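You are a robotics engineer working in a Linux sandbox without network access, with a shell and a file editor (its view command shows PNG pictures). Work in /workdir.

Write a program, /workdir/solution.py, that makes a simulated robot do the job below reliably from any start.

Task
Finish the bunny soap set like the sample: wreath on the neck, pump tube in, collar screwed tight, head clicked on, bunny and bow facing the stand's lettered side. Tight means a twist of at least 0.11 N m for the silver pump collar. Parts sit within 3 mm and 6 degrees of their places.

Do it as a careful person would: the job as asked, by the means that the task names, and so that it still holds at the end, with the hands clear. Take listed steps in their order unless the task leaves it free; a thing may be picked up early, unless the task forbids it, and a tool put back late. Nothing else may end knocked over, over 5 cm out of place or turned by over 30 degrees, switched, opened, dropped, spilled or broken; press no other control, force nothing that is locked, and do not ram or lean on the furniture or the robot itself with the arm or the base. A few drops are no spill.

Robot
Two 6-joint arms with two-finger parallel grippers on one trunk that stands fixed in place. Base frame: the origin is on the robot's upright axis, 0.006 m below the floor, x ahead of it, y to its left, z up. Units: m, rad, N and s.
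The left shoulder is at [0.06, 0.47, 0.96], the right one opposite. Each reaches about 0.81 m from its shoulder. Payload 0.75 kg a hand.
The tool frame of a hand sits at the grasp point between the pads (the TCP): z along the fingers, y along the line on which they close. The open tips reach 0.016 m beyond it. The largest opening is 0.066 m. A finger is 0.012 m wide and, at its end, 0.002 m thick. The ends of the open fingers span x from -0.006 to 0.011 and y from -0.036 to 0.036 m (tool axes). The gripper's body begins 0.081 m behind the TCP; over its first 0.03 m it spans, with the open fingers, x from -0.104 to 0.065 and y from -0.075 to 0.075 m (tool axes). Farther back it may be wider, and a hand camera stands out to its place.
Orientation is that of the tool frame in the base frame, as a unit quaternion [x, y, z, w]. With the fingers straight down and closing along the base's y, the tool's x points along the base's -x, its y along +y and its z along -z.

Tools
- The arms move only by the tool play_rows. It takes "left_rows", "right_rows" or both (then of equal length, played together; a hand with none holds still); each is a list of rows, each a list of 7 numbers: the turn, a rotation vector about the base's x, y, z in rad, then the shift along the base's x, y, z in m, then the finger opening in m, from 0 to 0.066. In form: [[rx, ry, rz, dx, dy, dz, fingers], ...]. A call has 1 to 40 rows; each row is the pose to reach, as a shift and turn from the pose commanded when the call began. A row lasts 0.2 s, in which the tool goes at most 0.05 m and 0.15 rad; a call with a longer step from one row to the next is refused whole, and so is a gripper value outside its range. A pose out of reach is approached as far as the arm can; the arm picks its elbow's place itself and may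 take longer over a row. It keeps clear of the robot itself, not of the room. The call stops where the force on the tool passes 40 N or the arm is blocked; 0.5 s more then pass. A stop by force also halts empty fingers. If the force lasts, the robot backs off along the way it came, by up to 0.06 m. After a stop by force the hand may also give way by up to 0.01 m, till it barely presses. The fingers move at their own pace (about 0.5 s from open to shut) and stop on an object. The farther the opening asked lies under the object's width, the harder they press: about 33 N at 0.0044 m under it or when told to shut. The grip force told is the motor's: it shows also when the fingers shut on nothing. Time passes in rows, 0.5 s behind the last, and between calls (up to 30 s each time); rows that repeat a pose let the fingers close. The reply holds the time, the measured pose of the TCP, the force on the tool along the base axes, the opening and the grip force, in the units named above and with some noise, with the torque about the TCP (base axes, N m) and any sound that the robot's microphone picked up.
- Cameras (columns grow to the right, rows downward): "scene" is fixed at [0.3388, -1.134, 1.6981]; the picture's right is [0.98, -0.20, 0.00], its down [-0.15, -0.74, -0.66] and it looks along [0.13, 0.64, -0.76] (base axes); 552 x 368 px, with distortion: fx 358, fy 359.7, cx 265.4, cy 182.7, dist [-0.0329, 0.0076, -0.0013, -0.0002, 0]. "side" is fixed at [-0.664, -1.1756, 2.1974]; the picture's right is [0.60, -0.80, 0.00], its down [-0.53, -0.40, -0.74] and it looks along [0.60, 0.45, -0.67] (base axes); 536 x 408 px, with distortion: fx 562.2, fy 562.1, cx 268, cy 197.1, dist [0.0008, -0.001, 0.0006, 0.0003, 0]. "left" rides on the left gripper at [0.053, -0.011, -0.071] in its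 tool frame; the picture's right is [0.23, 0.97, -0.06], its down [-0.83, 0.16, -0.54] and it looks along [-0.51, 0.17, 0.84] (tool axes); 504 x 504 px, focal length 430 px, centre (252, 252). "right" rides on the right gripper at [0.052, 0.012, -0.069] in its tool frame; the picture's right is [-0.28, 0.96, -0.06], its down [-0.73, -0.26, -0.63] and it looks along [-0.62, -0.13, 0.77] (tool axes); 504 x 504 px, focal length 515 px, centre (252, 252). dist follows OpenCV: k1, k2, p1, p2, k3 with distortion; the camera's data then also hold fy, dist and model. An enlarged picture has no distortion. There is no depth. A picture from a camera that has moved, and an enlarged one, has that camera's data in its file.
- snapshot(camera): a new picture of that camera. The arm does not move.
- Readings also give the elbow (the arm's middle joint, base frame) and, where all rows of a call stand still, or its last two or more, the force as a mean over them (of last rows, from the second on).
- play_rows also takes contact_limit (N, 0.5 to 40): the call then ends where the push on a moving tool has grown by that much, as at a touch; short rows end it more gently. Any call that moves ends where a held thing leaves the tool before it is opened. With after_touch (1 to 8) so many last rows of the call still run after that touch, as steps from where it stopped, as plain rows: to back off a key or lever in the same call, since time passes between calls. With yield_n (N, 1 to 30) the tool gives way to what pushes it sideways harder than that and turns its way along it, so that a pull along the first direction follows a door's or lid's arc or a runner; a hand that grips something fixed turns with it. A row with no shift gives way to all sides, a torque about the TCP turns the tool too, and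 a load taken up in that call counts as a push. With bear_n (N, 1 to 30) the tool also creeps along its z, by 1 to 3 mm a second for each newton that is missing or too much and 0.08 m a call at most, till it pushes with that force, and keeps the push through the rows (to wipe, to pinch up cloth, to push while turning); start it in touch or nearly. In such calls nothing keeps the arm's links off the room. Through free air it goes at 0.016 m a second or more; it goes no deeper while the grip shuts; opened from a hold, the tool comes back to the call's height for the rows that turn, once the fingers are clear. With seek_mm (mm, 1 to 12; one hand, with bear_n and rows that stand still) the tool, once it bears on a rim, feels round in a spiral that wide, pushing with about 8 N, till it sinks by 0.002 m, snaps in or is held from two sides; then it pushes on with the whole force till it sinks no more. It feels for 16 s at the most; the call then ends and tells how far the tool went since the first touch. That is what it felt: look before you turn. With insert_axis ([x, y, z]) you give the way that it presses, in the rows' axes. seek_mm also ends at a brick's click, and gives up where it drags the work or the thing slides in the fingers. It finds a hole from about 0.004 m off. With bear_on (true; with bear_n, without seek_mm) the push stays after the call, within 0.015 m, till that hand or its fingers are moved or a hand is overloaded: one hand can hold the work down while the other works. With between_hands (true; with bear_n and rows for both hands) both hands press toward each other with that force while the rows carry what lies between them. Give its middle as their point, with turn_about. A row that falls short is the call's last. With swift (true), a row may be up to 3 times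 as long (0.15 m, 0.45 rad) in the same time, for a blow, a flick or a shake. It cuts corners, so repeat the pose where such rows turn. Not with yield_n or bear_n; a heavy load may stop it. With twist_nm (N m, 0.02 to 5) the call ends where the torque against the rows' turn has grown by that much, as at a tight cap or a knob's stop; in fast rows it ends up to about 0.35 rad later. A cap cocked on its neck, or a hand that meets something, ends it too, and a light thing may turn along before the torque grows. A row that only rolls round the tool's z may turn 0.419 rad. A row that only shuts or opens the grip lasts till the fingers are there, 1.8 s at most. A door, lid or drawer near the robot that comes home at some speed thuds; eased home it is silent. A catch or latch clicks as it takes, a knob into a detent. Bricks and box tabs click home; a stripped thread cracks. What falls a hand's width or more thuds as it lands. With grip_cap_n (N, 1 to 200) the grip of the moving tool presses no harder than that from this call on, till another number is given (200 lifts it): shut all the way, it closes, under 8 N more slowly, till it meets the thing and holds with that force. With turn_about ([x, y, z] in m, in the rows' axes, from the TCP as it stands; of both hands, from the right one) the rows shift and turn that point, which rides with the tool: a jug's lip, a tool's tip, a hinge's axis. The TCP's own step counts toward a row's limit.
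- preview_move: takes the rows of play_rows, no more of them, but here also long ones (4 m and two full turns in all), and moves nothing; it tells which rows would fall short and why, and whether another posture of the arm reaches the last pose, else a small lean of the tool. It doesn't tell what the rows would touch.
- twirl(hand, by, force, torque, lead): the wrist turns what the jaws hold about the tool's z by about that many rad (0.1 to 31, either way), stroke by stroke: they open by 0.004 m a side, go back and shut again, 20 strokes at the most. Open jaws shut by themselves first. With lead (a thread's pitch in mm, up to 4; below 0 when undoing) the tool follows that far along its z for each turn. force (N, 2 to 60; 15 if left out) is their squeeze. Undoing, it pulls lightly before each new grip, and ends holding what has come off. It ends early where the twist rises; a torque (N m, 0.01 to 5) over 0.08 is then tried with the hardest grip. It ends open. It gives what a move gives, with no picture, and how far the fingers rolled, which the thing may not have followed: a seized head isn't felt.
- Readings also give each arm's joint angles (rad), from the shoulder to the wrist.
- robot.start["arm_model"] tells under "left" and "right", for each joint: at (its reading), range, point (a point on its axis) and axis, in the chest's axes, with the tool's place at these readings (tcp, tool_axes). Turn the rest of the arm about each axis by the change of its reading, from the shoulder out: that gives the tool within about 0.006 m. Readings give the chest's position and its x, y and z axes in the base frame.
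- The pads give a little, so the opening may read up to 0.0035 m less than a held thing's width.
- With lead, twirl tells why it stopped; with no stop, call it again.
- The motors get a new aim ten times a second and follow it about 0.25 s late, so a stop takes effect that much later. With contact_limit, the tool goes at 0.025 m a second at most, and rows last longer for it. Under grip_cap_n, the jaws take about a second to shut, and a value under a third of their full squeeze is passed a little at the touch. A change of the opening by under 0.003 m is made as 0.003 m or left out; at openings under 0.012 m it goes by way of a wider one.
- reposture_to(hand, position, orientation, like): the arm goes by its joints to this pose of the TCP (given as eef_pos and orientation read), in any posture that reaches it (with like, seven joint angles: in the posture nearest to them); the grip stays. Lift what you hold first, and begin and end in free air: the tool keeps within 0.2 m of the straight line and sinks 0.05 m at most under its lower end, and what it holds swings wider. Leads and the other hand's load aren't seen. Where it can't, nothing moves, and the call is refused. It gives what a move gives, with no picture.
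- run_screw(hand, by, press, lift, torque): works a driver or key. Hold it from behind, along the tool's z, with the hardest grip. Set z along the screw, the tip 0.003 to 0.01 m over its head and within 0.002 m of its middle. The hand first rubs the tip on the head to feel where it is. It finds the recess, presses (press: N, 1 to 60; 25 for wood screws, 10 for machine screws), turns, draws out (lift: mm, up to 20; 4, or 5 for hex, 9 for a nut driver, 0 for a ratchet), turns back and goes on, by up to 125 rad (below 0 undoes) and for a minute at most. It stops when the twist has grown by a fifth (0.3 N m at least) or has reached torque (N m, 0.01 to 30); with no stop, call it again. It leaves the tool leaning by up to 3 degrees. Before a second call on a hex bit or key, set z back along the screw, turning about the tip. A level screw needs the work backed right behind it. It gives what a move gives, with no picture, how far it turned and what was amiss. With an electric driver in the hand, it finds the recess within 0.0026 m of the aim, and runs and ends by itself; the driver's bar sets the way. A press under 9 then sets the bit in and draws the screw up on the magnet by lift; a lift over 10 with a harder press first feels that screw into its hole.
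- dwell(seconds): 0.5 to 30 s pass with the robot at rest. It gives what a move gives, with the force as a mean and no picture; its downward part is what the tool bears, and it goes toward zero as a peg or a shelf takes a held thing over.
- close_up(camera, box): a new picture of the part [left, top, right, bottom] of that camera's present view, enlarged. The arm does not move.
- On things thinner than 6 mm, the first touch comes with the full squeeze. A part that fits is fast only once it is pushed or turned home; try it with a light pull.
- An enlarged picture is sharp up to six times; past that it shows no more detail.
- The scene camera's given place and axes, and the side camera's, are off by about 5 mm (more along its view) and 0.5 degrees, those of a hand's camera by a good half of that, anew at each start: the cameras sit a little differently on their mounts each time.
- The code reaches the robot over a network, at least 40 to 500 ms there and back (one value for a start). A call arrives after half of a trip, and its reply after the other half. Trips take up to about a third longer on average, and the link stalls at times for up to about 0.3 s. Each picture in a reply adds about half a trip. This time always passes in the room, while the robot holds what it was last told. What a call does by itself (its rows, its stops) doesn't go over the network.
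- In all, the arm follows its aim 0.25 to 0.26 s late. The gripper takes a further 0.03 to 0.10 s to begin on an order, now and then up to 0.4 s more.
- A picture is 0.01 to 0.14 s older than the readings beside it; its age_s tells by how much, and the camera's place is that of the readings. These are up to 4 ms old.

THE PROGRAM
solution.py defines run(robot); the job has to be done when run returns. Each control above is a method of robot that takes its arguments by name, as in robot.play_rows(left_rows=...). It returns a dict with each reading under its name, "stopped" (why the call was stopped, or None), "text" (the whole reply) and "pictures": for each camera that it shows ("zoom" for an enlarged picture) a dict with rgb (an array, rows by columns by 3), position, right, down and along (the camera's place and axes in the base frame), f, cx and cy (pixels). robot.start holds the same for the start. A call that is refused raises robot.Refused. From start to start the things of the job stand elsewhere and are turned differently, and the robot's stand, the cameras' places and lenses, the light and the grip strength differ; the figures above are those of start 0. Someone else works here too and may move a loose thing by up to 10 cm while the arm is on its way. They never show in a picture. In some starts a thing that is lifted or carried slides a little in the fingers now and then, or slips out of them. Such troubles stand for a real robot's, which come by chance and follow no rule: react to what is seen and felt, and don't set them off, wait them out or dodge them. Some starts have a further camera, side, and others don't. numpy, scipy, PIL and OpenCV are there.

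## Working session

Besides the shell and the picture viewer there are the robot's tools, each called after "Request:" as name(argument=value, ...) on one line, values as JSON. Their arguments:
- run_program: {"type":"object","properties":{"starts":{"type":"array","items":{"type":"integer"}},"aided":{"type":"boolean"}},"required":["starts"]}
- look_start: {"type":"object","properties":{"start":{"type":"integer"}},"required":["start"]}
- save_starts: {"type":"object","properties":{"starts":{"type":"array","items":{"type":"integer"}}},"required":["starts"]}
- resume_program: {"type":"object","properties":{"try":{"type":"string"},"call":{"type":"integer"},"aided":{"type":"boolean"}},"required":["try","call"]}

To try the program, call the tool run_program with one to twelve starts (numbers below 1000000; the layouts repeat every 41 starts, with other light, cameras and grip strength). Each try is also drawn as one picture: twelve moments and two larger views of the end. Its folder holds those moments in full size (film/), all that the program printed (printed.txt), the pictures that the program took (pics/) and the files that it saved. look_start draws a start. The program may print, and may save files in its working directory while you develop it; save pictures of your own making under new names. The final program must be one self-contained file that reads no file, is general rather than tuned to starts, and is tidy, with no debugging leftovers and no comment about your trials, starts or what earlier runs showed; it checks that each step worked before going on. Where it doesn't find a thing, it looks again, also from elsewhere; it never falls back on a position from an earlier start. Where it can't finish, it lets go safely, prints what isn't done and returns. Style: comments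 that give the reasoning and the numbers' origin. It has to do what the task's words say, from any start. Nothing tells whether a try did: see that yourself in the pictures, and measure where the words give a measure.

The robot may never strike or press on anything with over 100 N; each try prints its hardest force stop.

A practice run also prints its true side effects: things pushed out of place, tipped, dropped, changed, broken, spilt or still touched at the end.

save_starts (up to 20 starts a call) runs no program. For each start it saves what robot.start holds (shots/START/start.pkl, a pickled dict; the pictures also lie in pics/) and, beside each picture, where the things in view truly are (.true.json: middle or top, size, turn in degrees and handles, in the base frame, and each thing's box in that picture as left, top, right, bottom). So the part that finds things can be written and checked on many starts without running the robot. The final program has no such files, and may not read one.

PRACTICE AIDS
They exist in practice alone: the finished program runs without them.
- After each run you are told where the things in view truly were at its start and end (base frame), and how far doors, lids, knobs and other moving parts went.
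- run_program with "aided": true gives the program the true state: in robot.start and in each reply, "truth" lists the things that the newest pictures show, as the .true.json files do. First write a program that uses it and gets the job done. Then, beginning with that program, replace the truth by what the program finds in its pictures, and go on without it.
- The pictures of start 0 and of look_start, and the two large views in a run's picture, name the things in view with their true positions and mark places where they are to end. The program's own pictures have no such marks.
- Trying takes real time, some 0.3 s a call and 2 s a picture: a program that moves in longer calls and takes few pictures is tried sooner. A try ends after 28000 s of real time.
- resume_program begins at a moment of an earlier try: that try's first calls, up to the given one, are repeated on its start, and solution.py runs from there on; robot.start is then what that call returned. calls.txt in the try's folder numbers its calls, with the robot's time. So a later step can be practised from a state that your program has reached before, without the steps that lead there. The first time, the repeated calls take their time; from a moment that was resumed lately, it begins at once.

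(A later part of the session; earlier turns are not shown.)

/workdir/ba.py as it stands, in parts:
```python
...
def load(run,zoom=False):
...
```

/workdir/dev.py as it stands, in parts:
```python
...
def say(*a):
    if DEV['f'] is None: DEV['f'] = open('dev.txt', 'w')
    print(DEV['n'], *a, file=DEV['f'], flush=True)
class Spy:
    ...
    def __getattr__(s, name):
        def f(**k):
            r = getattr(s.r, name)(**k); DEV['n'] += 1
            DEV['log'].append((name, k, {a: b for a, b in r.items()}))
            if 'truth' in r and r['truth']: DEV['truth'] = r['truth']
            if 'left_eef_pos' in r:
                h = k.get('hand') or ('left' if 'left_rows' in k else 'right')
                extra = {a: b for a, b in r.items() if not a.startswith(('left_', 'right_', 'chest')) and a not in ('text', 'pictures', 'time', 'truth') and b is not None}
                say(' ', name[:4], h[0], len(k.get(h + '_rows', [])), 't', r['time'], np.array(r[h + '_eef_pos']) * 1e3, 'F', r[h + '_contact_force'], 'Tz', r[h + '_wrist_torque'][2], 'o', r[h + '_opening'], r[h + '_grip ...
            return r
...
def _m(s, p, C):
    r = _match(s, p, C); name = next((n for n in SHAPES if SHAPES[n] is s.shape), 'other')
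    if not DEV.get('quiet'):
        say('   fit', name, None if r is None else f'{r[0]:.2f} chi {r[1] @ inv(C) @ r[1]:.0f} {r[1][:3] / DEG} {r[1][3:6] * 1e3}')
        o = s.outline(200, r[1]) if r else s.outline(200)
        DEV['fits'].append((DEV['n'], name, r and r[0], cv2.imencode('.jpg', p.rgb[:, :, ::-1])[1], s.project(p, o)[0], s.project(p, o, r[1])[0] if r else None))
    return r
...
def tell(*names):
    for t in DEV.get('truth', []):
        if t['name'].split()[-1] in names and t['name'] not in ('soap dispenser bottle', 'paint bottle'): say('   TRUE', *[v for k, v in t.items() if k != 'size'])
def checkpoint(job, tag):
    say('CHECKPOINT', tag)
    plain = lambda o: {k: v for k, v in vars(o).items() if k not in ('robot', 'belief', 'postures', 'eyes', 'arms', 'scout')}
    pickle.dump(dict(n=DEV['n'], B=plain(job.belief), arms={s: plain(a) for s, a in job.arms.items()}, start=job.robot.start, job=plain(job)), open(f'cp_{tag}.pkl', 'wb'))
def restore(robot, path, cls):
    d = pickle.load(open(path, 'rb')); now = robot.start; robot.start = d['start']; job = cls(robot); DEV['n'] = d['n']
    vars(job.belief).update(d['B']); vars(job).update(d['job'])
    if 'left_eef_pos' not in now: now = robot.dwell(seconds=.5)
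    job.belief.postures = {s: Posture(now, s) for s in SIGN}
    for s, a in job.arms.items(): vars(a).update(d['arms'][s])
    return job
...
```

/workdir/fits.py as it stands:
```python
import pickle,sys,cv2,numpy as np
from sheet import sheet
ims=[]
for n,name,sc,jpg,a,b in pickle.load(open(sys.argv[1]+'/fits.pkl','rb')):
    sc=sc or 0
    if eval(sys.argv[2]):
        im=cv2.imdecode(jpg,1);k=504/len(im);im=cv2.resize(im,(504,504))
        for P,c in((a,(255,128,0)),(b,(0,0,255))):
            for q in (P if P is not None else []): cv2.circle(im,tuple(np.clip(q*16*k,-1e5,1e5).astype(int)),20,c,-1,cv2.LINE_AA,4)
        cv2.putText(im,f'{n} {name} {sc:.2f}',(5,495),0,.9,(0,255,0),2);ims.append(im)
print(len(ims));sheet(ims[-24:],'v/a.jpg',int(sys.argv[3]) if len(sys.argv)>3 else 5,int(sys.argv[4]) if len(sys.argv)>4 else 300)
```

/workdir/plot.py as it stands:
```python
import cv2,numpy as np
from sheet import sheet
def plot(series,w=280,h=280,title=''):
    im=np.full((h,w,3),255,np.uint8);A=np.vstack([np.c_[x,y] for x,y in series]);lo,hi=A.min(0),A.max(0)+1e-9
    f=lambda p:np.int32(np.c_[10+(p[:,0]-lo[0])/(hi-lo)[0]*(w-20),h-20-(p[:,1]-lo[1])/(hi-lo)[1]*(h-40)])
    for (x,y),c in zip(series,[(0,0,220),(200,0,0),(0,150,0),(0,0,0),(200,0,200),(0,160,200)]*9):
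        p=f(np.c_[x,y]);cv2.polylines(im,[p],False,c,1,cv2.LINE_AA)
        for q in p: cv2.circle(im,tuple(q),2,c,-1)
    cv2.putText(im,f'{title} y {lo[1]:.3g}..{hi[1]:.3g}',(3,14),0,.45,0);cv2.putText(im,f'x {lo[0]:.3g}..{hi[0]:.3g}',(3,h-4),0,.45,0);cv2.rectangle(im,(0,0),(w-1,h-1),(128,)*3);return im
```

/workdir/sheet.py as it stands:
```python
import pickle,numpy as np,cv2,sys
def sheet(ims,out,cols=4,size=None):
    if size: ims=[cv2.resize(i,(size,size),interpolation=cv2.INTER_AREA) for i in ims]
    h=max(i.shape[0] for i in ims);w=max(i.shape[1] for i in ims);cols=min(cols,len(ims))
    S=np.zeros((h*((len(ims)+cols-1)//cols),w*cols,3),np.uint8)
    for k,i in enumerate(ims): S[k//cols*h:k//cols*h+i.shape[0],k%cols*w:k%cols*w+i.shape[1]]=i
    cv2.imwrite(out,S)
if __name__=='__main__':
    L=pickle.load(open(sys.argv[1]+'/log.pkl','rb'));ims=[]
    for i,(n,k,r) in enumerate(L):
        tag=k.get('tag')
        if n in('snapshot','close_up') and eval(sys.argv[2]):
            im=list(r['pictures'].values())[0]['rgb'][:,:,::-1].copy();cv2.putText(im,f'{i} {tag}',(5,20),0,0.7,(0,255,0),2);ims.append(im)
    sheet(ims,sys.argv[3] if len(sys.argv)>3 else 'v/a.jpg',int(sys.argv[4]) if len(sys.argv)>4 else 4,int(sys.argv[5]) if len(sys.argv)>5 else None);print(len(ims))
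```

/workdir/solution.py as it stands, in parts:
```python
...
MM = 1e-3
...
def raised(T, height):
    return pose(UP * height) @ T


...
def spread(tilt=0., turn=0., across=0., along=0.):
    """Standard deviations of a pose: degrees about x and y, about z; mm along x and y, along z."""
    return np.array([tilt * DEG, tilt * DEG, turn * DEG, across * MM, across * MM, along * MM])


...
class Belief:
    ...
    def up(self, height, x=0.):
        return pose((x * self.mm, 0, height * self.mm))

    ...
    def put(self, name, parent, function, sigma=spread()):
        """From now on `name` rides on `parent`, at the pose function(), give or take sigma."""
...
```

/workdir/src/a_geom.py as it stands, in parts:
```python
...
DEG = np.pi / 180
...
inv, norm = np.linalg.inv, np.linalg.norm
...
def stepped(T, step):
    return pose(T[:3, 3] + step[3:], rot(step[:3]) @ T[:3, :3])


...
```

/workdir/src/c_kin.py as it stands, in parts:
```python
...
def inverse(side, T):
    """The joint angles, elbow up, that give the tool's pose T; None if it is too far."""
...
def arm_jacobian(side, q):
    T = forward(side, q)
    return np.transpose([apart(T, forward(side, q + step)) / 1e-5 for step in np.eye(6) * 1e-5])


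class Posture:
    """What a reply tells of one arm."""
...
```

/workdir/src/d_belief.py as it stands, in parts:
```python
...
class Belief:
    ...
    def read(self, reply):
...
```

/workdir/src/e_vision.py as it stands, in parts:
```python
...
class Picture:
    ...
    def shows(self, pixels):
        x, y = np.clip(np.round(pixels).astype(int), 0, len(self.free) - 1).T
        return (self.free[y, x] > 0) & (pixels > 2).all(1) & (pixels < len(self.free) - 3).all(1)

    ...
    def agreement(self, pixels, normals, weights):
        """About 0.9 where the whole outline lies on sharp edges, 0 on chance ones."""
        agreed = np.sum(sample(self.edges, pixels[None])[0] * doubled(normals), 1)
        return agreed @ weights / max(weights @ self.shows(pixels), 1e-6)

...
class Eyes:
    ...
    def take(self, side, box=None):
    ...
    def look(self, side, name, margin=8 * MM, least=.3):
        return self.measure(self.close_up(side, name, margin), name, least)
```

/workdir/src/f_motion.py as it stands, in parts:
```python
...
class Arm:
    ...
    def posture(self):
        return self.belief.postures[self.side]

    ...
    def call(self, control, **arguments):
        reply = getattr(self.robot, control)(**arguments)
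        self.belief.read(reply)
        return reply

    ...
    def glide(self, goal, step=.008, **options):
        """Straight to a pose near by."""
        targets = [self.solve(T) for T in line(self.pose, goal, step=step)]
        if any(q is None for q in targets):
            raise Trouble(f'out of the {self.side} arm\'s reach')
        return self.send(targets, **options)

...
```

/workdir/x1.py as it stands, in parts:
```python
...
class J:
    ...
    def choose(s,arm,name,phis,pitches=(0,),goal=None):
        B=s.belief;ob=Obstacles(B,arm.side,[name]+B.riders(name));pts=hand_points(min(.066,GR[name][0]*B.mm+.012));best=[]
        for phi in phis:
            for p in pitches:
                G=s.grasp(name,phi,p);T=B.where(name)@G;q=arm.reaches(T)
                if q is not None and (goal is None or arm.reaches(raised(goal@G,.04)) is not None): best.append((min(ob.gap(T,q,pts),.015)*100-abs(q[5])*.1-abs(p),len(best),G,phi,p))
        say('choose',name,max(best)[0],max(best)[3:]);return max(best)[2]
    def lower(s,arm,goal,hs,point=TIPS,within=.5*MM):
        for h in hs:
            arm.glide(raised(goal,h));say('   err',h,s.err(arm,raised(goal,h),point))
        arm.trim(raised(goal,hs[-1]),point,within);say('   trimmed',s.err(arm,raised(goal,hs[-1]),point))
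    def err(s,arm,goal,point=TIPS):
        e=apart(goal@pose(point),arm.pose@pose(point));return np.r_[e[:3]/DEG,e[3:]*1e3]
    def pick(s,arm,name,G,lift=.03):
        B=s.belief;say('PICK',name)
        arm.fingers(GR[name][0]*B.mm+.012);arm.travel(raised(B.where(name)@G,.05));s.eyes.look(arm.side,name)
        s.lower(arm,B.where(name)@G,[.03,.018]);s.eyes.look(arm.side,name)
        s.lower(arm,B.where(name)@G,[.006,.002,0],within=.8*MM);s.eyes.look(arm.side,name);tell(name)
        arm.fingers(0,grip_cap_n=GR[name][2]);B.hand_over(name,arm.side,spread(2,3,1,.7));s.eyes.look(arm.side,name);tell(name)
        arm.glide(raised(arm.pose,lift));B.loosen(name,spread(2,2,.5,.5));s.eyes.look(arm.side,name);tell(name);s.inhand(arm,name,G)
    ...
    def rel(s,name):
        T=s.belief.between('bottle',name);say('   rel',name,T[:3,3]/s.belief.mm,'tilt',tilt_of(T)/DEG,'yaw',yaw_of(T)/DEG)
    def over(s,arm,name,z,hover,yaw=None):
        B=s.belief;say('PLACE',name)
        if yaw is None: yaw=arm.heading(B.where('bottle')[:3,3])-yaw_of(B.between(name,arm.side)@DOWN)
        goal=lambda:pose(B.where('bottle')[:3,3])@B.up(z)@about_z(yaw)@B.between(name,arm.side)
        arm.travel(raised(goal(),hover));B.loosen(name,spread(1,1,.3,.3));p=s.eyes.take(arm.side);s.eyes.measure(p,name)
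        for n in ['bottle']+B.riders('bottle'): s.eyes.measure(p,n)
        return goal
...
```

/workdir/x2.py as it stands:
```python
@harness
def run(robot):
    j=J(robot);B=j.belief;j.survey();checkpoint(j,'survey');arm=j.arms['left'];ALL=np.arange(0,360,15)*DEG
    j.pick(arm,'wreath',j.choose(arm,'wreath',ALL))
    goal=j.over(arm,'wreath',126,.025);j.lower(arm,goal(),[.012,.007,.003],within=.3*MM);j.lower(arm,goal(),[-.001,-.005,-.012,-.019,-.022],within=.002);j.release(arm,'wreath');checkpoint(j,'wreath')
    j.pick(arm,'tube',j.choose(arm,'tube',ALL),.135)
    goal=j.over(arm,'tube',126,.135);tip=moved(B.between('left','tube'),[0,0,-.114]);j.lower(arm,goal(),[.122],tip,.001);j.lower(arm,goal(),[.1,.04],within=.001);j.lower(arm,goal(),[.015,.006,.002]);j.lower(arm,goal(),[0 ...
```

```bash
cd /workdir && cut -c1-200 runs/010_start13/dev.txt | grep -v "^[0-9]*   play.* 0\.[0-9] *$" | head -150
```

```text
1   play r 10 t 2.7 [ 358.3 -151.6 1051.8] F [-3.9, -5.0, -2.7] Tz -0.01 o 0.066 0.1  {"right joints allow a turn about the tool's z of": [2.967, -2.967]}
2   play r 2 t 3.8 [ 358.3 -151.9 1042.1] F [6.2, 7.5, 2.0] Tz -0.02 o 0.066 0.1  {"right joints allow a turn about the tool's z of": [2.967, -2.967]}
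3    fit other 0.76 chi 3 [-0.2  0.3 -0.4] [1.5 0.5 2. ]
3    fit bottle None
3    fit wreath None
3    fit tube None
3    fit collar None
3    fit bow 0.73 chi 4 [ 0.4 -3.   5.4] [-5.  10.1  8.7]
3    fit head 0.90 chi 1 [ 0.3 -0.6  1.1] [ 0.3 -1.  -3.9]
3    fit soap None
3    fit stand 0.86 chi 1 [0.1 0.1 1.1] [ 0.3 -1.4  2.1]
3    fit holder None
4    fit stand 0.86 chi 0 [-0.3 -0.  -0. ] [-0. -0. -0.]
5    fit bottle 0.79 chi 1 [-0.1 -0.3  0.4] [-0.5  0.9 -0.5]
6   play r 10 t 7.9 [ 296.6 -122.2 1031.5] F [-3.6, -4.6, -3.1] Tz 0.01 o 0.066 0.0  {"right joints allow a turn about the tool's z of": [2.094, -4.014]}
7   play r 2 t 9.0 [ 298.6 -121.  1029.4] F [-3.2, -5.6, -3.0] Tz 0.0 o 0.066 0.1  {"right joints allow a turn about the tool's z of": [2.094, -4.014]}
8    fit other 0.75 chi 1 [-0.1  0.3 -0.2] [ 0.  0. -0.]
8    fit bottle 0.95 chi 0 [-0.   0.1 -0. ] [-0.3  0.2  0.1]
8    fit wreath None
8    fit tube None
8    fit collar None
8    fit bow None
8    fit head None
8    fit soap None
8    fit stand 0.91 chi 2 [ 0.1 -0.1 -0.2] [-0.5  0.7 -1.2]
8    fit holder None
9    fit stand 0.93 chi 0 [ 0.   0.  -0.1] [-0.1  0.  -0.1]
10    fit bottle 0.97 chi 1 [ 0.1 -0.   0. ] [-0.1  0.2 -0.6]
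11   play r 11 t 13.2 [ 327.7 -362.  1050.7] F [-4.8, -2.1, -2.9] Tz -0.03 o 0.066 0.0  {"right joints allow a turn about the tool's z of": [2.967, -2.967]}
12   play r 2 t 14.3 [ 329.5 -364.8 1048.1] F [1.2, -0.4, 2.4] Tz -0.01 o 0.066 0.1  {"right joints allow a turn about the tool's z of": [2.967, -2.967]}
13   play l 2 t 15.5 [ 313.3  163.  1040.3] F [-1.3, 2.1, -4.2] Tz -0.02 o 0.066 0.0  {"left joints allow a turn about the tool's z of": [3.84, -2.094]}
14   play l 10 t 18.2 [ 314.7  119.2 1041.1] F [-4.4, 6.6, -3.6] Tz 0.03 o 0.066 0.1  {"left joints allow a turn about the tool's z of": [3.142, -2.793]}
15   play l 2 t 19.3 [ 316.2  118.4 1041.5] F [3.2, -2.1, 0.1] Tz -0.02 o 0.066 0.1  {"left joints allow a turn about the tool's z of": [3.142, -2.793]}
16    fit other 0.79 chi 1 [-0.1 -0.1 -0.1] [-1.2 -1.1 -1.5]
16    fit bottle 0.81 chi 1 [-1.3 -1.2 -1.1] [-13.5   5.5   5.2]
16    fit wreath None
16    fit tube None
16    fit collar None
16    fit bow 0.76 chi 0 [-0.1 -0.3  0.3] [ 0.3 -0.5 -0.6]
16    fit head None
16    fit soap None
16    fit stand 0.85 chi 2 [-0.4 -0.2 -0.1] [ 0.1  0.8 -1.1]
16    fit holder None
17    fit stand 0.85 chi 0 [0.  0.1 0.1] [-0.1 -0.   0. ]
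18    fit bottle 0.76 chi 0 [-0.   0.1  0.1] [ 0.1 -0.  -0.1]
19   play l 9 t 23.2 [ 278.9   59.7 1029.6] F [-3.1, 7.1, -3.0] Tz -0.02 o 0.066 0.2  {"left joints allow a turn about the tool's z of": [4.014, -2.094]}
20   play l 2 t 24.3 [ 277.2   58.7 1029.1] F [-3.1, 4.9, -2.3] Tz -0.04 o 0.066 0.0  {"left joints allow a turn about the tool's z of": [4.014, -2.094]}
21    fit other 0.77 chi 0 [-0.1 -0.  -0.1] [-0.1 -0.  -0. ]
21    fit bottle 0.77 chi 1 [-0.1  0.1  0.1] [-0.1  0.8  0.5]
21    fit wreath None
21    fit tube 0.97 chi 0 [ 0.  -0.1  0.1] [-0.1  0.8  0.6]
21    fit collar None
21    fit bow None
21    fit head None
21    fit soap None
21    fit stand 0.93 chi 1 [-0.  -0.1  0.1] [ 0.  -0.4  0.2]
21    fit holder 0.79 chi 1 [-0.   0.4 -0.2] [0.3 0.6 0.3]
22    fit stand 0.95 chi 0 [-0.1  0.   0.1] [-0.  -0.1  0. ]
23    fit bottle 0.76 chi 1 [-0.   0.1  0. ] [0.1 0.1 0.1]
24    fit tube 1.33 chi 0 [-0.   0.1 -0.1] [-0.  0.  0.]
24 [982.4] 0.7596081634443915
24 CHECKPOINT survey
24 choose wreath 1.4986983773355376 (np.float64(1.5707963267948966), 0)
24 PICK wreath
25   play l 3 t 27.2 [ 277.2   58.7 1029.1] F [-2.6, 5.6, -2.4] Tz -0.03 o 0.066 0.2  {"left joints allow a turn about the tool's z of": [4.014, -2.094]}
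26   play l 10 t 30.0 [292.  114.1 826.8] F [-2.7, 4.4, 1.4] Tz 0.0 o 0.066 0.1  {"left joints allow a turn about the tool's z of": [2.967, -2.967]}
27   play l 2 t 31.1 [293.7 110.8 827. ] F [-2.7, 4.7, 1.5] Tz 0.0 o 0.066 0.0  {"left joints allow a turn about the tool's z of": [2.967, -2.967]}
28    fit wreath 0.92 chi 1 [-0.1 -0.1  0. ] [-1.2 -1.  -1.3]
29   play l 3 t 32.7 [291.1 112.7 806.4] F [0.9, -0.5, 2.0] Tz 0.01 o 0.066 0.1  {"left joints allow a turn about the tool's z of": [2.967, -2.967]}
29    err 0.03 [-0.  -0.2  0.3  0.2  0.9  0.1]
30   play l 2 t 33.8 [289.4 113.8 792.3] F [-0.5, 1.6, 1.4] Tz 0.02 o 0.066 0.0  {"left joints allow a turn about the tool's z of": [2.967, -2.967]}
30    err 0.018 [ 0.6  0.3  0.1 -1.7  2.2 -1.9]
31   play l 1 t 34.7 [289.  111.8 791.8] F [0.3, 1.3, 2.8] Tz -0.02 o 0.066 0.1  {"left joints allow a turn about the tool's z of": [2.967, -2.967]}
32   play l 1 t 35.6 [289.4 111.7 791.8] F [-1.1, 2.0, 2.0] Tz 0.04 o 0.066 0.2  {"left joints allow a turn about the tool's z of": [2.967, -2.967]}
33   play l 1 t 36.5 [292.2 110.7 791.4] F [1.0, -1.5, 1.2] Tz 0.0 o 0.066 0.0  {"left joints allow a turn about the tool's z of": [2.967, -2.967]}
34   play l 1 t 37.4 [291.3 112.1 791.4] F [-0.6, 0.7, 0.9] Tz 0.03 o 0.066 0.0  {"left joints allow a turn about the tool's z of": [2.967, -2.967]}
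34    trimmed [-0.1  0.   0.   0.2  0.3 -2.9]
35    fit wreath 0.84 chi 1 [-0.1 -0.  -0. ] [ 0.1 -0.2  0.2]
36   play l 2 t 38.9 [292.1 111.  783.8] F [0.9, 0.0, 2.7] Tz 0.05 o 0.066 0.1  {"left joints allow a turn about the tool's z of": [2.967, -2.967]}
36    err 0.006 [-0.2 -0.2  0.1  1.1 -1.   1.7]
37   play l 1 t 39.8 [291.5 112.  777.8] F [0.3, 0.1, 1.4] Tz 0.0 o 0.066 0.1  {"left joints allow a turn about the tool's z of": [2.967, -2.967]}
37    err 0.002 [-0.1 -0.1  0.   0.4  0.1 -0.3]
38   play l 1 t 40.7 [290.9 112.8 775.3] F [-2.2, 3.8, 1.2] Tz 0.02 o 0.066 0.0  {"left joints allow a turn about the tool's z of": [2.967, -2.967]}
38    err 0 [ 0.2  0.1  0.  -0.2  1.  -0.8]
39   play l 1 t 41.6 [290.6 112.8 775.1] F [-2.1, 3.7, 1.4] Tz 0.04 o 0.066 0.1  {"left joints allow a turn about the tool's z of": [2.967, -2.967]}
40   play l 1 t 42.6 [290.3 112.1 775.4] F [-1.9, 2.1, 2.1] Tz 0.02 o 0.066 0.1  {"left joints allow a turn about the tool's z of": [2.967, -2.967]}
41   play l 1 t 43.5 [290.5 112.2 775.4] F [-1.8, 2.5, 1.9] Tz 0.04 o 0.066 0.0  {"left joints allow a turn about the tool's z of": [2.967, -2.967]}
41    trimmed [ 0.   0.2  0.  -0.7  0.3 -0.7]
42    fit wreath 0.82 chi 1 [-0.  -0.1 -0. ] [-0.2  0.   0. ]
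42    TRUE paper rose wreath [0.292, 0.118, 0.763] -147.0 0 [0.757, 0.768]
43   play l 3 t 45.7 [291.2 112.2 775.4] F [-1.6, 2.0, 3.4] Tz 0.04 o 0.0575 7.8 {'grip_cap_n': 8} {"left joints allow a turn about the tool's z of": [2.967, -2.967]}
44    fit wreath 0.82 chi 0 [-0.2 -0.1  0. ] [0.3 0.2 0.2]
44    TRUE paper rose wreath [0.292, 0.118, 0.763] -147.0 0 [0.757, 0.768]
45   play l 4 t 47.5 [292.2 111.2 803.2] F [-0.6, -0.4, -4.6] Tz -0.06 o 0.0575 7.6  {"left joints allow a turn about the tool's z of": [2.967, -2.967]}
46    fit wreath 0.85 chi 0 [-0.2 -0.2  0.3] [-0.  -0.   0.1]
46    TRUE paper rose wreath [0.293, 0.117, 0.79] -147.0 0 [0.785, 0.796]
46    in hand [ 0.  -0.4  0.3] [-0.4 -0.  -0.6]
46 PLACE wreath
47   play l 7 t 50.1 [292.6 110.4 924.5] F [0.5, -0.1, -4.0] Tz 0.01 o 0.0575 7.1  {"left joints allow a turn about the tool's z of": [2.967, -2.967]}
48   play l 4 t 51.6 [393.4  95.6 924.5] F [-6.7, 7.4, -1.3] Tz -0.01 o 0.0572 7.3  {"left joints allow a turn about the tool's z of": [2.967, -2.967]}
49   play l 2 t 52.7 [392.4  94.9 924.7] F [-6.1, 5.5, -1.4] Tz 0.01 o 0.0572 7.0  {"left joints allow a turn about the tool's z of": [2.967, -2.967]}
50    fit wreath 0.63 chi 1 [0.4 0.2 0.2] [-0.  -0.3  0.2]
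50    fit bottle 0.71 chi 1 [ 0.3  0.  -0. ] [ 0.1 -0.5 -0.2]
51   play l 2 t 54.2 [392.8  95.6 912.6] F [0.6, -0.4, 2.7] Tz 0.01 o 0.0572 6.8  {"left joints allow a turn about the tool's z of": [2.967, -2.967]}
51    err 0.012 [-0.   0.  -0.1 -0.1 -0.6  1.5]
52   play l 1 t 55.1 [392.9  96.4 905.5] F [1.3, -2.2, 2.4] Tz 0.0 o 0.0572 7.1  {"left joints allow a turn about the tool's z of": [2.967, -2.967]}
52    err 0.007 [-0.   0.  -0.1  0.   0.1 -0.6]
53   play l 1 t 56.0 [393.1  96.3 902.3] F [1.4, -0.9, 3.6] Tz 0.02 o 0.0572 7.1  {"left joints allow a turn about the tool's z of": [2.967, -2.967]}
53    err 0.003 [-0.   0.  -0.1  0.2  0.   0.2]
53    trimmed [-0.   0.  -0.1  0.2  0.   0.2]
54   play l 1 t 56.9 [393.3  97.1 898.3] F [0.4, -0.8, 3.3] Tz 0.01 o 0.0572 7.4  {"left joints allow a turn about the tool's z of": [2.967, -2.967]}
54    err -0.001 [ 0.2 -0.2  0.4  0.5  0.9  0.2]
55   play l 1 t 57.9 [392.1  96.3 893.7] F [-0.8, 0.2, 2.1] Tz 0.03 o 0.0572 6.6  {"left joints allow a turn about the tool's z of": [2.967, -2.967]}
55    err -0.005 [-0.   0.1 -0.1 -0.8  0.1 -0.4]
56   play l 1 t 58.8 [392.7  95.9 887.5] F [1.1, -1.4, 2.6] Tz -0.02 o 0.0572 7.4  {"left joints allow a turn about the tool's z of": [2.967, -2.967]}
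56    err -0.012 [-0.   0.1 -0.2 -0.2 -0.3  0.4]
57   play l 1 t 59.7 [392.9  96.7 880.2] F [0.8, -1.6, 3.4] Tz -0.04 o 0.0572 7.3  {"left joints allow a turn about the tool's z of": [2.967, -2.967]}
57    err -0.019 [-0.   0.1 -0.   0.   0.4  0. ]
58   play l 1 t 60.6 [393.9  95.8 877.5] F [2.8, -3.0, 7.7] Tz -0.03 o 0.0575 7.5  {"left joints allow a turn about the tool's z of": [2.967, -2.967]}
58    err -0.022 [-0.  -0.5 -0.2  1.2 -0.5  0.3]
58    trimmed [-0.  -0.5 -0.2  1.2 -0.5  0.3]
59    fit wreath 0.73 chi 19 [ 0.4 -0.9 -0.3] [0.5 0.2 0.4]
59    rel wreath [  1.   -1.3 103.8] tilt 0.3880667037339417 yaw -176.58430981073178
59    TRUE small bunny bottle [0.393, 0.101, 0.819] 39.0 0 [0.757, 0.882]
59    TRUE paper rose wreath [0.394, 0.101, 0.865] -131.0 0 [0.859, 0.871]
60   play l 3 t 63.1 [394.   95.6 877.3] F [1.6, -0.2, 0.7] Tz 0.03 o 0.066 0.1  {"left joints allow a turn about the tool's z of": [2.967, -2.967]}
61   play l 7 t 65.2 [393.4  96.3 921.1] F [1.2, -0.5, -3.8] Tz -0.01 o 0.066 0.0  {"left joints allow a turn about the tool's z of": [2.967, -2.967]}
62   play l 3 t 66.5 [393.4  96.3 921.2] F [0.1, -0.2, -4.3] Tz 0.02 o 0.066 0.0  {"left joints allow a turn about the tool's z of": [2.967, -2.967]}
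63    fit bottle 0.80 chi 3 [ 0.1 -0.1  0.2] [-0.5  0.1  0.4]
63    rel bottle [0. 0. 0.] tilt 0.0 yaw 2.871227267970539e-15
63    fit wreath 0.89 chi 3 [ 0.9  0.3 -0.4] [-0.   2.2 -2.4]
63    rel wreath [  0.8  -1.4 107.4] tilt 0.7935862081078021 yaw -175.96921058021996
63    TRUE small bunny bottle [0.393, 0.101, 0.819] 39.0 0 [0.757, 0.881]
63    TRUE paper rose wreath [0.393, 0.102, 0.865] -131.0 0 [0.86, 0.87]
63 CHECKPOINT wreath
63 choose tube 0.48120670919591213 (np.float64(2.356194490192345), 0)
63 PICK tube
64   play l 3 t 70.6 [394.3  95.5 924.3] F [3.1, -4.6, -1.6] Tz 0.03 o 0.0276 0.0  {"left joints allow a turn about the tool's z of": [2.967, -2.967]}
65   play l 2 t 71.8 [393.9  95.9 943.9] F [0.1, -0.4, -4.0] Tz 0.0 o 0.0276 0.1  {"left joints allow a turn about the tool's z of": [2.967, -2.967]}
66   play l 8 t 74.1 [344.4 220.3 953.3] F [6.5, -3.5, 0.7] Tz 0.0 o 0.0276 0.1  {"left joints allow a turn about the tool's z of": [2.967, -3.142]}
67   play l 2 t 75.2 [341.6 222.1 946.5] F [3.4, -3.4, 0.6] Tz -0.02 o 0.0276 0.1  {"left joints allow a turn about the tool's z of": [2.967, -3.142]}
68    fit tube 0.73 chi 0 [ 0.   0.1 -0. ] [-0.3  0.1 -0.1]
69   play l 3 t 76.9 [341.5 221.4 929.1] F [1.0, -1.0, 2.7] Tz -0.05 o 0.0276 0.0  {"left joints allow a turn about the tool's z of": [2.967, -3.142]}
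69    err 0.03 [-0.2 -0.  -0.2 -0.3  0.6  1.8]
70   play l 2 t 78.0 [341.5 220.5 915.1] F [1.3, -0.5, 2.4] Tz -0.05 o 0.0276 0.0  {"left joints allow a turn about the tool's z of": [2.967, -3.142]}
70    err 0.018 [-0.2 -0.  -0.2 -0.2 -0.4 -0.2]
70    trimmed [-0.2 -0.  -0.2 -0.2 -0.4 -0.2]
71    fit tube 0.68 chi 2 [ 0. -0.  0.] [ 0.1  0.3 -0. ]
72   play l 2 t 79.4 [341.7 220.7 904.2] F [1.1, -0.7, 2.1] Tz 0.0 o 0.0276 0.1  {"left joints allow a turn about the tool's z of": [2.967, -3.142]}
72    err 0.006 [ 0.3 -0.   0.3 -0.1  0.   0.8]
```

```bash
cd /workdir && python3 - <<'E'
s=open('dev.py').read()
s=s.replace("not a.startswith(('left_', 'right_', 'chest'))","not a.startswith(('left_', 'right_', 'chest')) and 'allow a turn' not in a")
s=s.replace("say(' ', name[:4], h[0], len(k.get(h + '_rows', [])), 't', r['time'], np.array(r[h + '_eef_pos']) * 1e3, 'F', r[h + '_contact_force'], 'Tz', r[h + '_wrist_torque'][2], 'o', r[h + '_opening'], r[h + '_gripper_force'],","say('!' if extra or name != 'play_rows' else '.', h[0], np.array(r[h + '_eef_pos']) * 1e3, 'F', *np.round(r[h + '_contact_force']).astype(int), 'T', r[h + '_wrist_torque'][2], 'o', round(r[h + '_opening'] * 1e3, 1), round(r[h + '_gripper_force']),")
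s=s.replace("""        say('   fit', name, None if r is None else f'{r[0]:.2f} chi {r[1] @ inv(C) @ r[1]:.0f} {r[1][:3] / DEG} {r[1][3:6] * 1e3}')""","""        if r: say('fit', name, f'{r[0]:.2f} chi {r[1] @ inv(C) @ r[1]:.0f} {norm(r[1][:3]) / DEG:.1f}d {norm(r[1][3:6]) * 1e3:.1f}mm')""")
open('dev.py','w').write(s)
E
grep -v "  play\|None\|err" runs/010_start13/dev.txt | tail -32 | cut -c1-110; python3 fits.py runs/010_start13 "n>40 and sc"
```

```text
70    trimmed [-0.2 -0.  -0.2 -0.2 -0.4 -0.2]
71    fit tube 0.68 chi 2 [ 0. -0.  0.] [ 0.1  0.3 -0. ]
79    trimmed [-0.1  0.1 -0.1 -0.3  0.1 -1.9]
80    fit tube 0.65 chi 0 [-0.1 -0.   0.1] [-0.  -0.   0.1]
80    TRUE white pump tube [0.341, 0.226, 0.837] 179.0 0 [0.763, 0.912]
82    fit tube 0.68 chi 0 [-0.  -0.2  0.2] [0.3 0.1 0.2]
82    TRUE white pump tube [0.342, 0.226, 0.837] 179.0 0 [0.763, 0.912]
84    fit tube 0.67 chi 0 [ 0.2 -0.2  0.2] [-0.1 -0.2  0.3]
84    TRUE white pump tube [0.346, 0.225, 0.972] -180.0 0 [0.898, 1.046]
84    in hand [0.2 0.1 0.4] [-0.4 -0.  -1.4]
84 PLACE tube
88    fit tube 0.59 chi 0 [ 0.  -0.2  0.2] [-0.  -0.   0.1]
88    fit bottle 0.47 chi 0 [-0.   0.   0.1] [-0.1 -0.  -0.1]
89    trimmed [ 0.3  0.2 -0.2  0.6  0.5 -3.6]
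93    trimmed [-0.7 -0.6 -0.1  0.4  0.2  1.4]
96    trimmed [ 0.2  0.1 -0.3 -0.5  0.1 -2.2]
99    trimmed [-0.1 -0.  -0.2 -0.  -0.4 -0.2]
100    fit tube 0.48 chi 0 [-0.1 -0.   0.1] [0. 0. 0.]
100    rel tube [ -0.2  -0.3 125.8] tilt 0.15671196525633962 yaw 138.6212798939552
100    TRUE small bunny bottle [0.393, 0.101, 0.819] 39.0 0 [0.757, 0.881]
100    TRUE white pump tube [0.393, 0.101, 0.843] 178.0 0 [0.769, 0.918]
104    fit bottle 1.14 chi 0 [ 0.1  0.1 -0.1] [-0.3  0.4  0.4]
104    rel bottle [ 0. -0.  0.] tilt 0.0 yaw -5.335331644603697e-15
104    fit wreath 0.92 chi 0 [-0.2 -0.  -0.2] [ 0.1 -0.3 -0.3]
104    rel wreath [  0.9  -1.2 107.4] tilt 0.7089428841149389 yaw -175.8900636065263
104    fit tube 0.67 chi 0 [-0.1  0.   0. ] [ 0.  -0.  -0.3]
104    rel tube [ -0.3   0.1 126.1] tilt 0.24038871222664018 yaw 138.5302002994765
104    TRUE small bunny bottle [0.393, 0.101, 0.819] 39.0 0 [0.757, 0.881]
104    TRUE paper rose wreath [0.393, 0.102, 0.865] -131.0 0 [0.86, 0.87]
104    TRUE white pump tube [0.393, 0.101, 0.843] 178.0 0 [0.769, 0.918]
104 CHECKPOINT tube
104 wall 103.83173894882202 cpu 4.102749095999999
19
```

View /workdir/v/a.jpg

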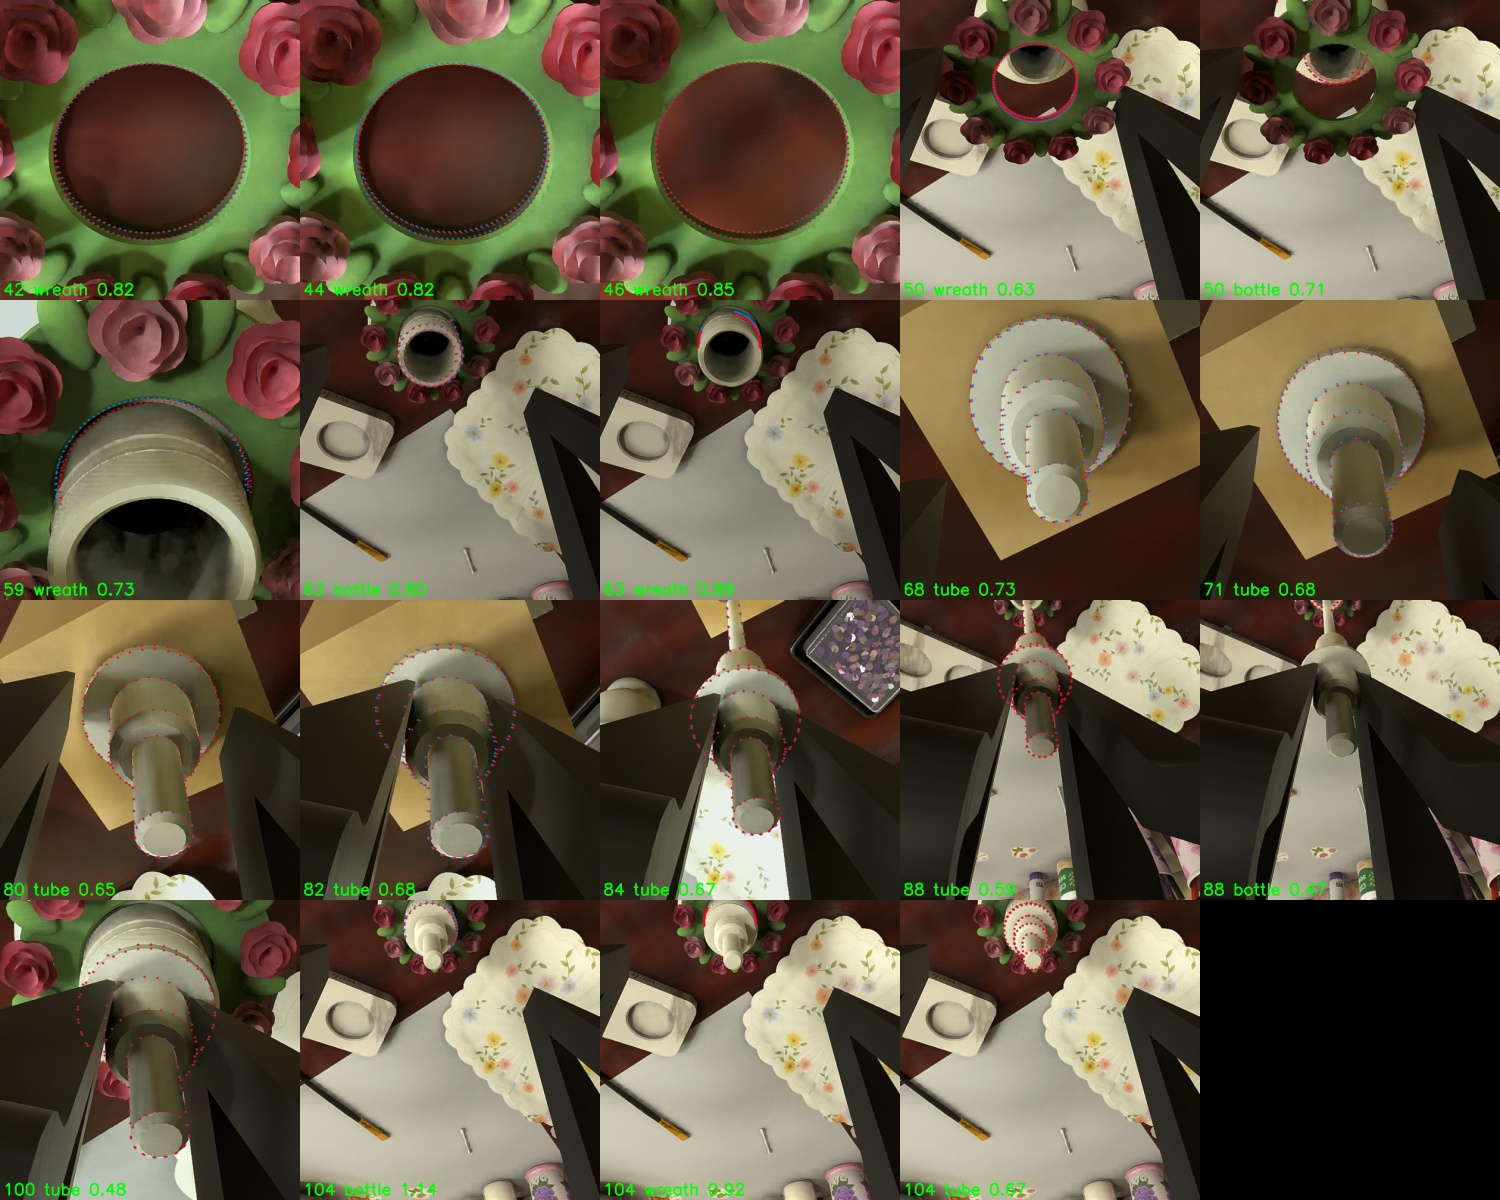

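```bash
cd /workdir
python3 - <<'E'
s=open('src/e_vision.py').read()
s=s.replace("""        return agreed @ weights / max(weights @ self.shows(pixels), 1e-6)""","""        weights = weights * self.shows(pixels)
        return agreed @ weights / max(weights.sum(), 1e-6)""")
open('src/e_vision.py','w').write(s)
E
cat > x3.py <<'E'
@harness
def run(robot):
    j=restore(robot,'/workdir/runs/010_start13/cp_tube.pkl',J);B=j.belief;arm=j.arms['left'];ALL=np.arange(0,360,15)*DEG
    B.put('wreath','bottle',lambda:B.up(104.3),spread(.5,0,.5,.3))
    j.pick(arm,'collar',j.choose(arm,'collar',ALL))
    goal=j.over(arm,'collar',126,.05);j.lower(arm,goal(),[.035,.027],within=.001);j.lower(arm,goal(),[.015,.008,.005],within=.3*MM);checkpoint(j,'collar0')
    for h in (2,-1,-3,-5,-7,-9):
        arm.glide(raised(goal(),h*MM));say('down',h,j.err(arm,goal()),arm.posture.force)
        if arm.posture.force[2]>7: break
    j.eyes.look('left','collar');j.rel('collar');tell('collar','bottle','tube');checkpoint(j,'collar1')
    for k in range(2):
        r=arm.call('twirl',hand='left',by=3.,force=15,torque=.2,lead=3);j.eyes.take('left');tell('collar','bottle','tube')
E
cat src/[a-f]_*.py dev.py x1.py x3.py > solution.py; tail -3 runs/010_start13/calls.txt
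```

```text
102 115.1 s play_rows
103 116.6 s play_rows
104 116.8 s snapshot
```

Request:
resume_program(try="010_start13", call=104, aided=true)

```text
start 13: the program ran to its end; ended at 249 s after 47 calls; force stops 0; side effects: the hand isn't clear of set wreath; picture: runs/011_start13/film.png
truly, at the start (base frame, m): marble soap stand middle [0.42, -0.046, 0.765], turned -151.0 degrees; small bunny bottle middle [0.393, 0.101, 0.819], turned 38.0 degrees; paper rose wreath middle [0.292, 0.118, 0.763], turned -147.0 degrees; white pump tube middle [0.341, 0.226, 0.837], turned 179.0 degrees; purple satin bow middle [0.282, 0.043, 0.764], turned -13.0 degrees; oval guest soap middle [0.274, -0.263, 0.767], turned -90.0 degrees; silver pump collar middle [0.228, 0.069, 0.765], turned 33.0 degrees; silver pump head middle [0.287, -0.102, 0.766], turned -59.0 degrees; tall pump holder middle [0.341, 0.226, 0.816], turned -97.0 degrees; sample soap set middle [0.357, -0.211, 0.856], turned -92.0 degrees; sealed sequin box middle [0.453, 0.281, 0.772], turned -70.0 degrees; glitter jar lid middle [0.384, 0.448, 0.878], turned -129.0 degrees; black plastic tray middle [0.453, 0.281, 0.763], turned -70.0 degrees; scalloped paper plate middle [0.545, 0.122, 0.806], turned -68.0 degrees; wrapped napkin pack middle [0.571, 0.13, 0.803], turned -67.0 degrees; paint bottle cap middle [0.53, 0.446, 0.991], turned -22.0 degrees
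truly, at the end (base frame, m): marble soap stand middle [0.42, -0.046, 0.765], turned -151.0 degrees; small bunny bottle middle [0.397, 0.101, 0.819], turned -113.0 degrees; paper rose wreath middle [0.397, 0.1, 0.865], turned 75.0 degrees; white pump tube middle [0.397, 0.102, 0.843], turned 26.0 degrees; purple satin bow middle [0.282, 0.043, 0.764], turned -13.0 degrees; oval guest soap middle [0.274, -0.263, 0.767], turned -90.0 degrees; silver pump collar middle [0.397, 0.101, 0.882], turned -156.0 degrees; silver pump head middle [0.287, -0.102, 0.766], turned -59.0 degrees; tall pump holder middle [0.341, 0.226, 0.816], turned -97.0 degrees; scalloped paper plate middle [0.545, 0.122, 0.806], turned -68.0 degrees; wrapped napkin pack middle [0.571, 0.13, 0.803], turned -67.0 degrees; sealed sequin box middle [0.453, 0.281, 0.772], turned -70.0 degrees; black plastic tray middle [0.453, 0.281, 0.763], turned -70.0 degrees; gel pen cap middle [0.604, 0.078, 0.763], turned 91.0 degrees; sample soap set middle [0.357, -0.211, 0.856], turned -92.0 degrees; flat paintbrush middle [0.534, -0.144, 0.761], turned -2.0 degrees
truly, parts that move: white craft case lid turns from 0 (shut) to 105 (open) degrees: -0 at the start, -0 to -0 on the way, -0 at the end
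```

```bash
cd /workdir && cat > d.sh <<'E'
#!/bin/bash
# d.sh [n lines] [run]: tail of the newest dev.txt without plain moves
r=${2:-$(ls -d runs/* | tail -1)}; grep -v "^[0-9]* \. \| err " $r/dev.txt | tail -${1:-40} | cut -c1-${3:-330}
E
chmod +x d.sh; ./d.sh 45
```

```text
104 choose collar 1.307844966842105 (np.float64(2.6179938779914944), 0)
104 PICK collar
109 fit collar 0.81 chi 1 0.1d 0.9mm
117    trimmed [-0.1 -0.  -0.2  0.1  0.1 -2. ]
118 fit collar 0.84 chi 3 0.3d 0.4mm
124    trimmed [-0.  -0.2 -0.2 -0.1 -0.2 -1.3]
125 fit collar 0.82 chi 2 0.1d 0.3mm
125    TRUE silver pump collar [0.228, 0.069, 0.765] 33.0 0 [0.757, 0.773]
127 fit collar 0.85 chi 2 0.3d 1.3mm
127    TRUE silver pump collar [0.228, 0.068, 0.765] 32.0 0 [0.757, 0.773]
129 fit collar 0.89 chi 0 0.2d 0.1mm
129    TRUE silver pump collar [0.229, 0.067, 0.793] 32.0 0 [0.785, 0.801]
129    in hand [ 0.4 -0.1 -0.6] [ 0.6 -0.  -1. ]
129 PLACE collar
133 fit collar 0.73 chi 0 0.2d 0.1mm
133 fit bottle 0.77 chi 1 0.2d 0.2mm
133 fit wreath 0.86 chi 7 0.2d 1.8mm
133 fit tube 0.61 chi 0 0.2d 0.2mm
135    trimmed [ 0.3 -0.   0.   0.2 -0.5  0.3]
140    trimmed [-0.1  0.2  0.1  0.2  0.2 -2.1]
140 CHECKPOINT collar0
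141 down 2 [-0.2  0.1  0.1  0.5 -0.1  2.9] [ 1.2 -0.8  2. ]
142 down -1 [ 0.  -0.3 -0.1  0.5 -0.6  1.3] [ 1.6 -1.5  5.3]
143 down -3 [-0.1 -0.1 -0.2 -1.4 -0.2 -3.9] [ 1.2 -0.3  1.5]
144 down -5 [ 0.2  0.3 -0.2 -1.  -0.9 -5.4] [-5.2  6.9  1.6]
145 down -7 [-0.2  0.1  0.1 -0.6 -1.8 -5.3] [ 4.  -5.9  6.7]
146 down -9 [-0.5 -0.4 -0.1 -0.4 -1.9 -5.6] [ 1.3 -5.  13.5]
147 fit collar 0.69 chi 3 1.0d 0.1mm
147    rel collar [ -1.5  -1.3 120.3] tilt 0.1282282048929671 yaw 125.03031226784753
147    TRUE small bunny bottle [0.392, 0.099, 0.819] 39.0 1 [0.757, 0.882]
147    TRUE white pump tube [0.393, 0.098, 0.843] 176.0 1 [0.769, 0.918]
147    TRUE silver pump collar [0.393, 0.099, 0.884] 161.0 1 [0.876, 0.892]
147 CHECKPOINT collar1
148 ! l [391.6  98.1 898.6] F 0 1 1 T 0.02 o 32.1 14 {'hand': 'left', 'by': 3.0, 'force': 15, 'torque': 0.2, 'lead': 3} {'stopped': 'the arm has no room for the strokes', 'fingers rolled': 2.67, 'strokes': 5}
149    TRUE small bunny bottle [0.395, 0.101, 0.819] 27.0 0 [0.757, 0.881]
149    TRUE white pump tube [0.396, 0.101, 0.843] 165.0 0 [0.769, 0.918]
149    TRUE silver pump collar [0.395, 0.101, 0.882] 9.0 0 [0.874, 0.89]
150 ! l [388.8  97.2 894.6] F -3 2 -1 T 0.0 o 49.4 0 {'hand': 'left', 'by': 3.0, 'force': 15, 'torque': 0.2, 'lead': 3} {'fingers rolled': 3.002, 'strokes': 5}
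151    TRUE small bunny bottle [0.397, 0.101, 0.819] -113.0 0 [0.757, 0.881]
151    TRUE white pump tube [0.397, 0.102, 0.843] 26.0 0 [0.769, 0.918]
151    TRUE silver pump collar [0.397, 0.101, 0.882] -156.0 0 [0.874, 0.89]
151 wall 154.40087580680847 cpu 1.165426227
```

```bash
cd /workdir && cat > lib.py <<'E'
import os;os.environ['OMP_NUM_THREADS']='1'
import glob,pickle,sys,time
for f in sorted(glob.glob('/workdir/src/[a-z]_*.py')): exec(compile(open(f).read(),f,'exec'))
np.set_printoptions(precision=1,suppress=True,linewidth=200)
from sheet import sheet
from plot import plot
E
cat > a10.py <<'E'
from lib import *
for st in (2,15):
    L=[l for l in pickle.load(open(f'runs/007_start{st}/log.pkl','rb')) if 'qc' in l[1]][:45];E=[];Tq=[]
    for n,k,r in L:
        p=Posture(r,'left');E.append(k['qc']-inverse('left',p.read));Tq.append(-arm_jacobian('left',p.q).T@np.r_[p.torque,p.force])
    E=np.array(E);Tq=np.array(Tq)
    print(st,[(round(np.polyfit(E[:,j],Tq[:,j],1)[0],1),round(np.corrcoef(E[:,j],Tq[:,j])[0,1],2),round(Tq[:,j].std(),2)) for j in range(6)])
D=pickle.load(open('runs/011_start13/log.pkl','rb'))['log'];C=None
for n,k,r in D[30:42]:
    if n!='play_rows': continue
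    p=Posture(r,'left');C=p.read if C is None else stepped(C,np.array(k['left_rows'][-1][:6]))
    print((inverse('left',C)-inverse('left',p.read))*1e3,(-arm_jacobian('left',p.q).T@np.r_[p.torque,p.force]).round(2).tolist())
print(D[-4][2]['text'][-400:])
E
python3 a10.py | sed 's/np.float64//g'
```

```text
2 [((22.9), (0.19), (0.24)), ((81.3), (0.77), (0.84)), ((105.5), (0.63), (1.01)), ((24.8), (0.65), (0.15)), ((31.2), (0.32), (0.52)), ((0.0), (0.01), (0.02))]
15 [((47.9), (0.33), (0.23)), ((78.5), (0.81), (0.76)), ((65.1), (0.5), (0.88)), ((23.0), (0.64), (0.14)), ((48.5), (0.45), (0.55)), ((-0.2), (-0.03), (0.03))]
[0. 0. 0. 0. 0. 0.] [0.27, 1.12, 0.96, 0.1, 0.13, -0.01]
[-2.6  2.  -4.3  0.8  5.8  6.1] [-0.39, 1.11, 1.04, -0.12, 0.21, -0.01]
[-3.6  4.3 -8.  -4.5  8.8 15.6] [-0.42, 1.13, 0.95, -0.19, 0.14, 0.04]
[ -2.1   5.1 -10.6  -4.5   9.7  12.2] [-0.07, 0.46, 0.19, -0.03, -0.15, 0.03]
[-0.8  2.1 -8.1  0.7  6.1  3.6] [0.23, 1.32, 0.79, 0.03, -0.11, -0.01]
[  0.9   1.9 -11.3  -1.3  11.4   5.6] [0.15, 1.33, 1.07, 0.05, 0.11, -0.0]
[ 3.1  2.8 -9.9 -8.3 10.7  7.1] [0.16, 0.91, 0.82, 0.11, 0.13, 0.02]
[ 1.4  4.6 -5.  -4.9  7.   6.7] [0.15, 2.56, 1.96, -0.04, 0.25, -0.05]
[ -1.    8.  -14.2  -1.   15.5   7. ] [0.34, 0.66, 0.58, 0.2, 0.06, 0.01]
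[ -3.2   3.6 -19.8  -3.3  11.3   8.7] [0.35, 0.3, -1.96, 0.18, -1.66, -0.01]
[-5.3 -6.4 -1.9 -8.1  4.1  6.4] [-0.45, 3.52, 3.71, -0.21, 1.16, -0.01]
[ -8.   10.8  -4.5 -11.1  10.    3.3] [-1.13, 6.8, 5.05, -0.65, 0.77, -0.05]
act_force: [1.6, 0.9, 3.2]
right_wrist_torque: [0.02, 0.16, 0.01]
right_opening: 0.066
right_gripper_force: 0.0
right_joint angles: [0.354, -0.215, 0.0, 1.847, 0.026, 1.532, 0.061]
right_elbow: [0.055, -0.4721, 1.2661]
chest position: [0.0001, 0.0002, 0.9599]
chest axes: [[1.0, 0.0, 0.0], [0.0, 1.0, 0.0], [0.0, 0.0, 1.0]]
fingers rolled: 2.67
strokes: 5
stopped: the arm has no room for the strokes
```

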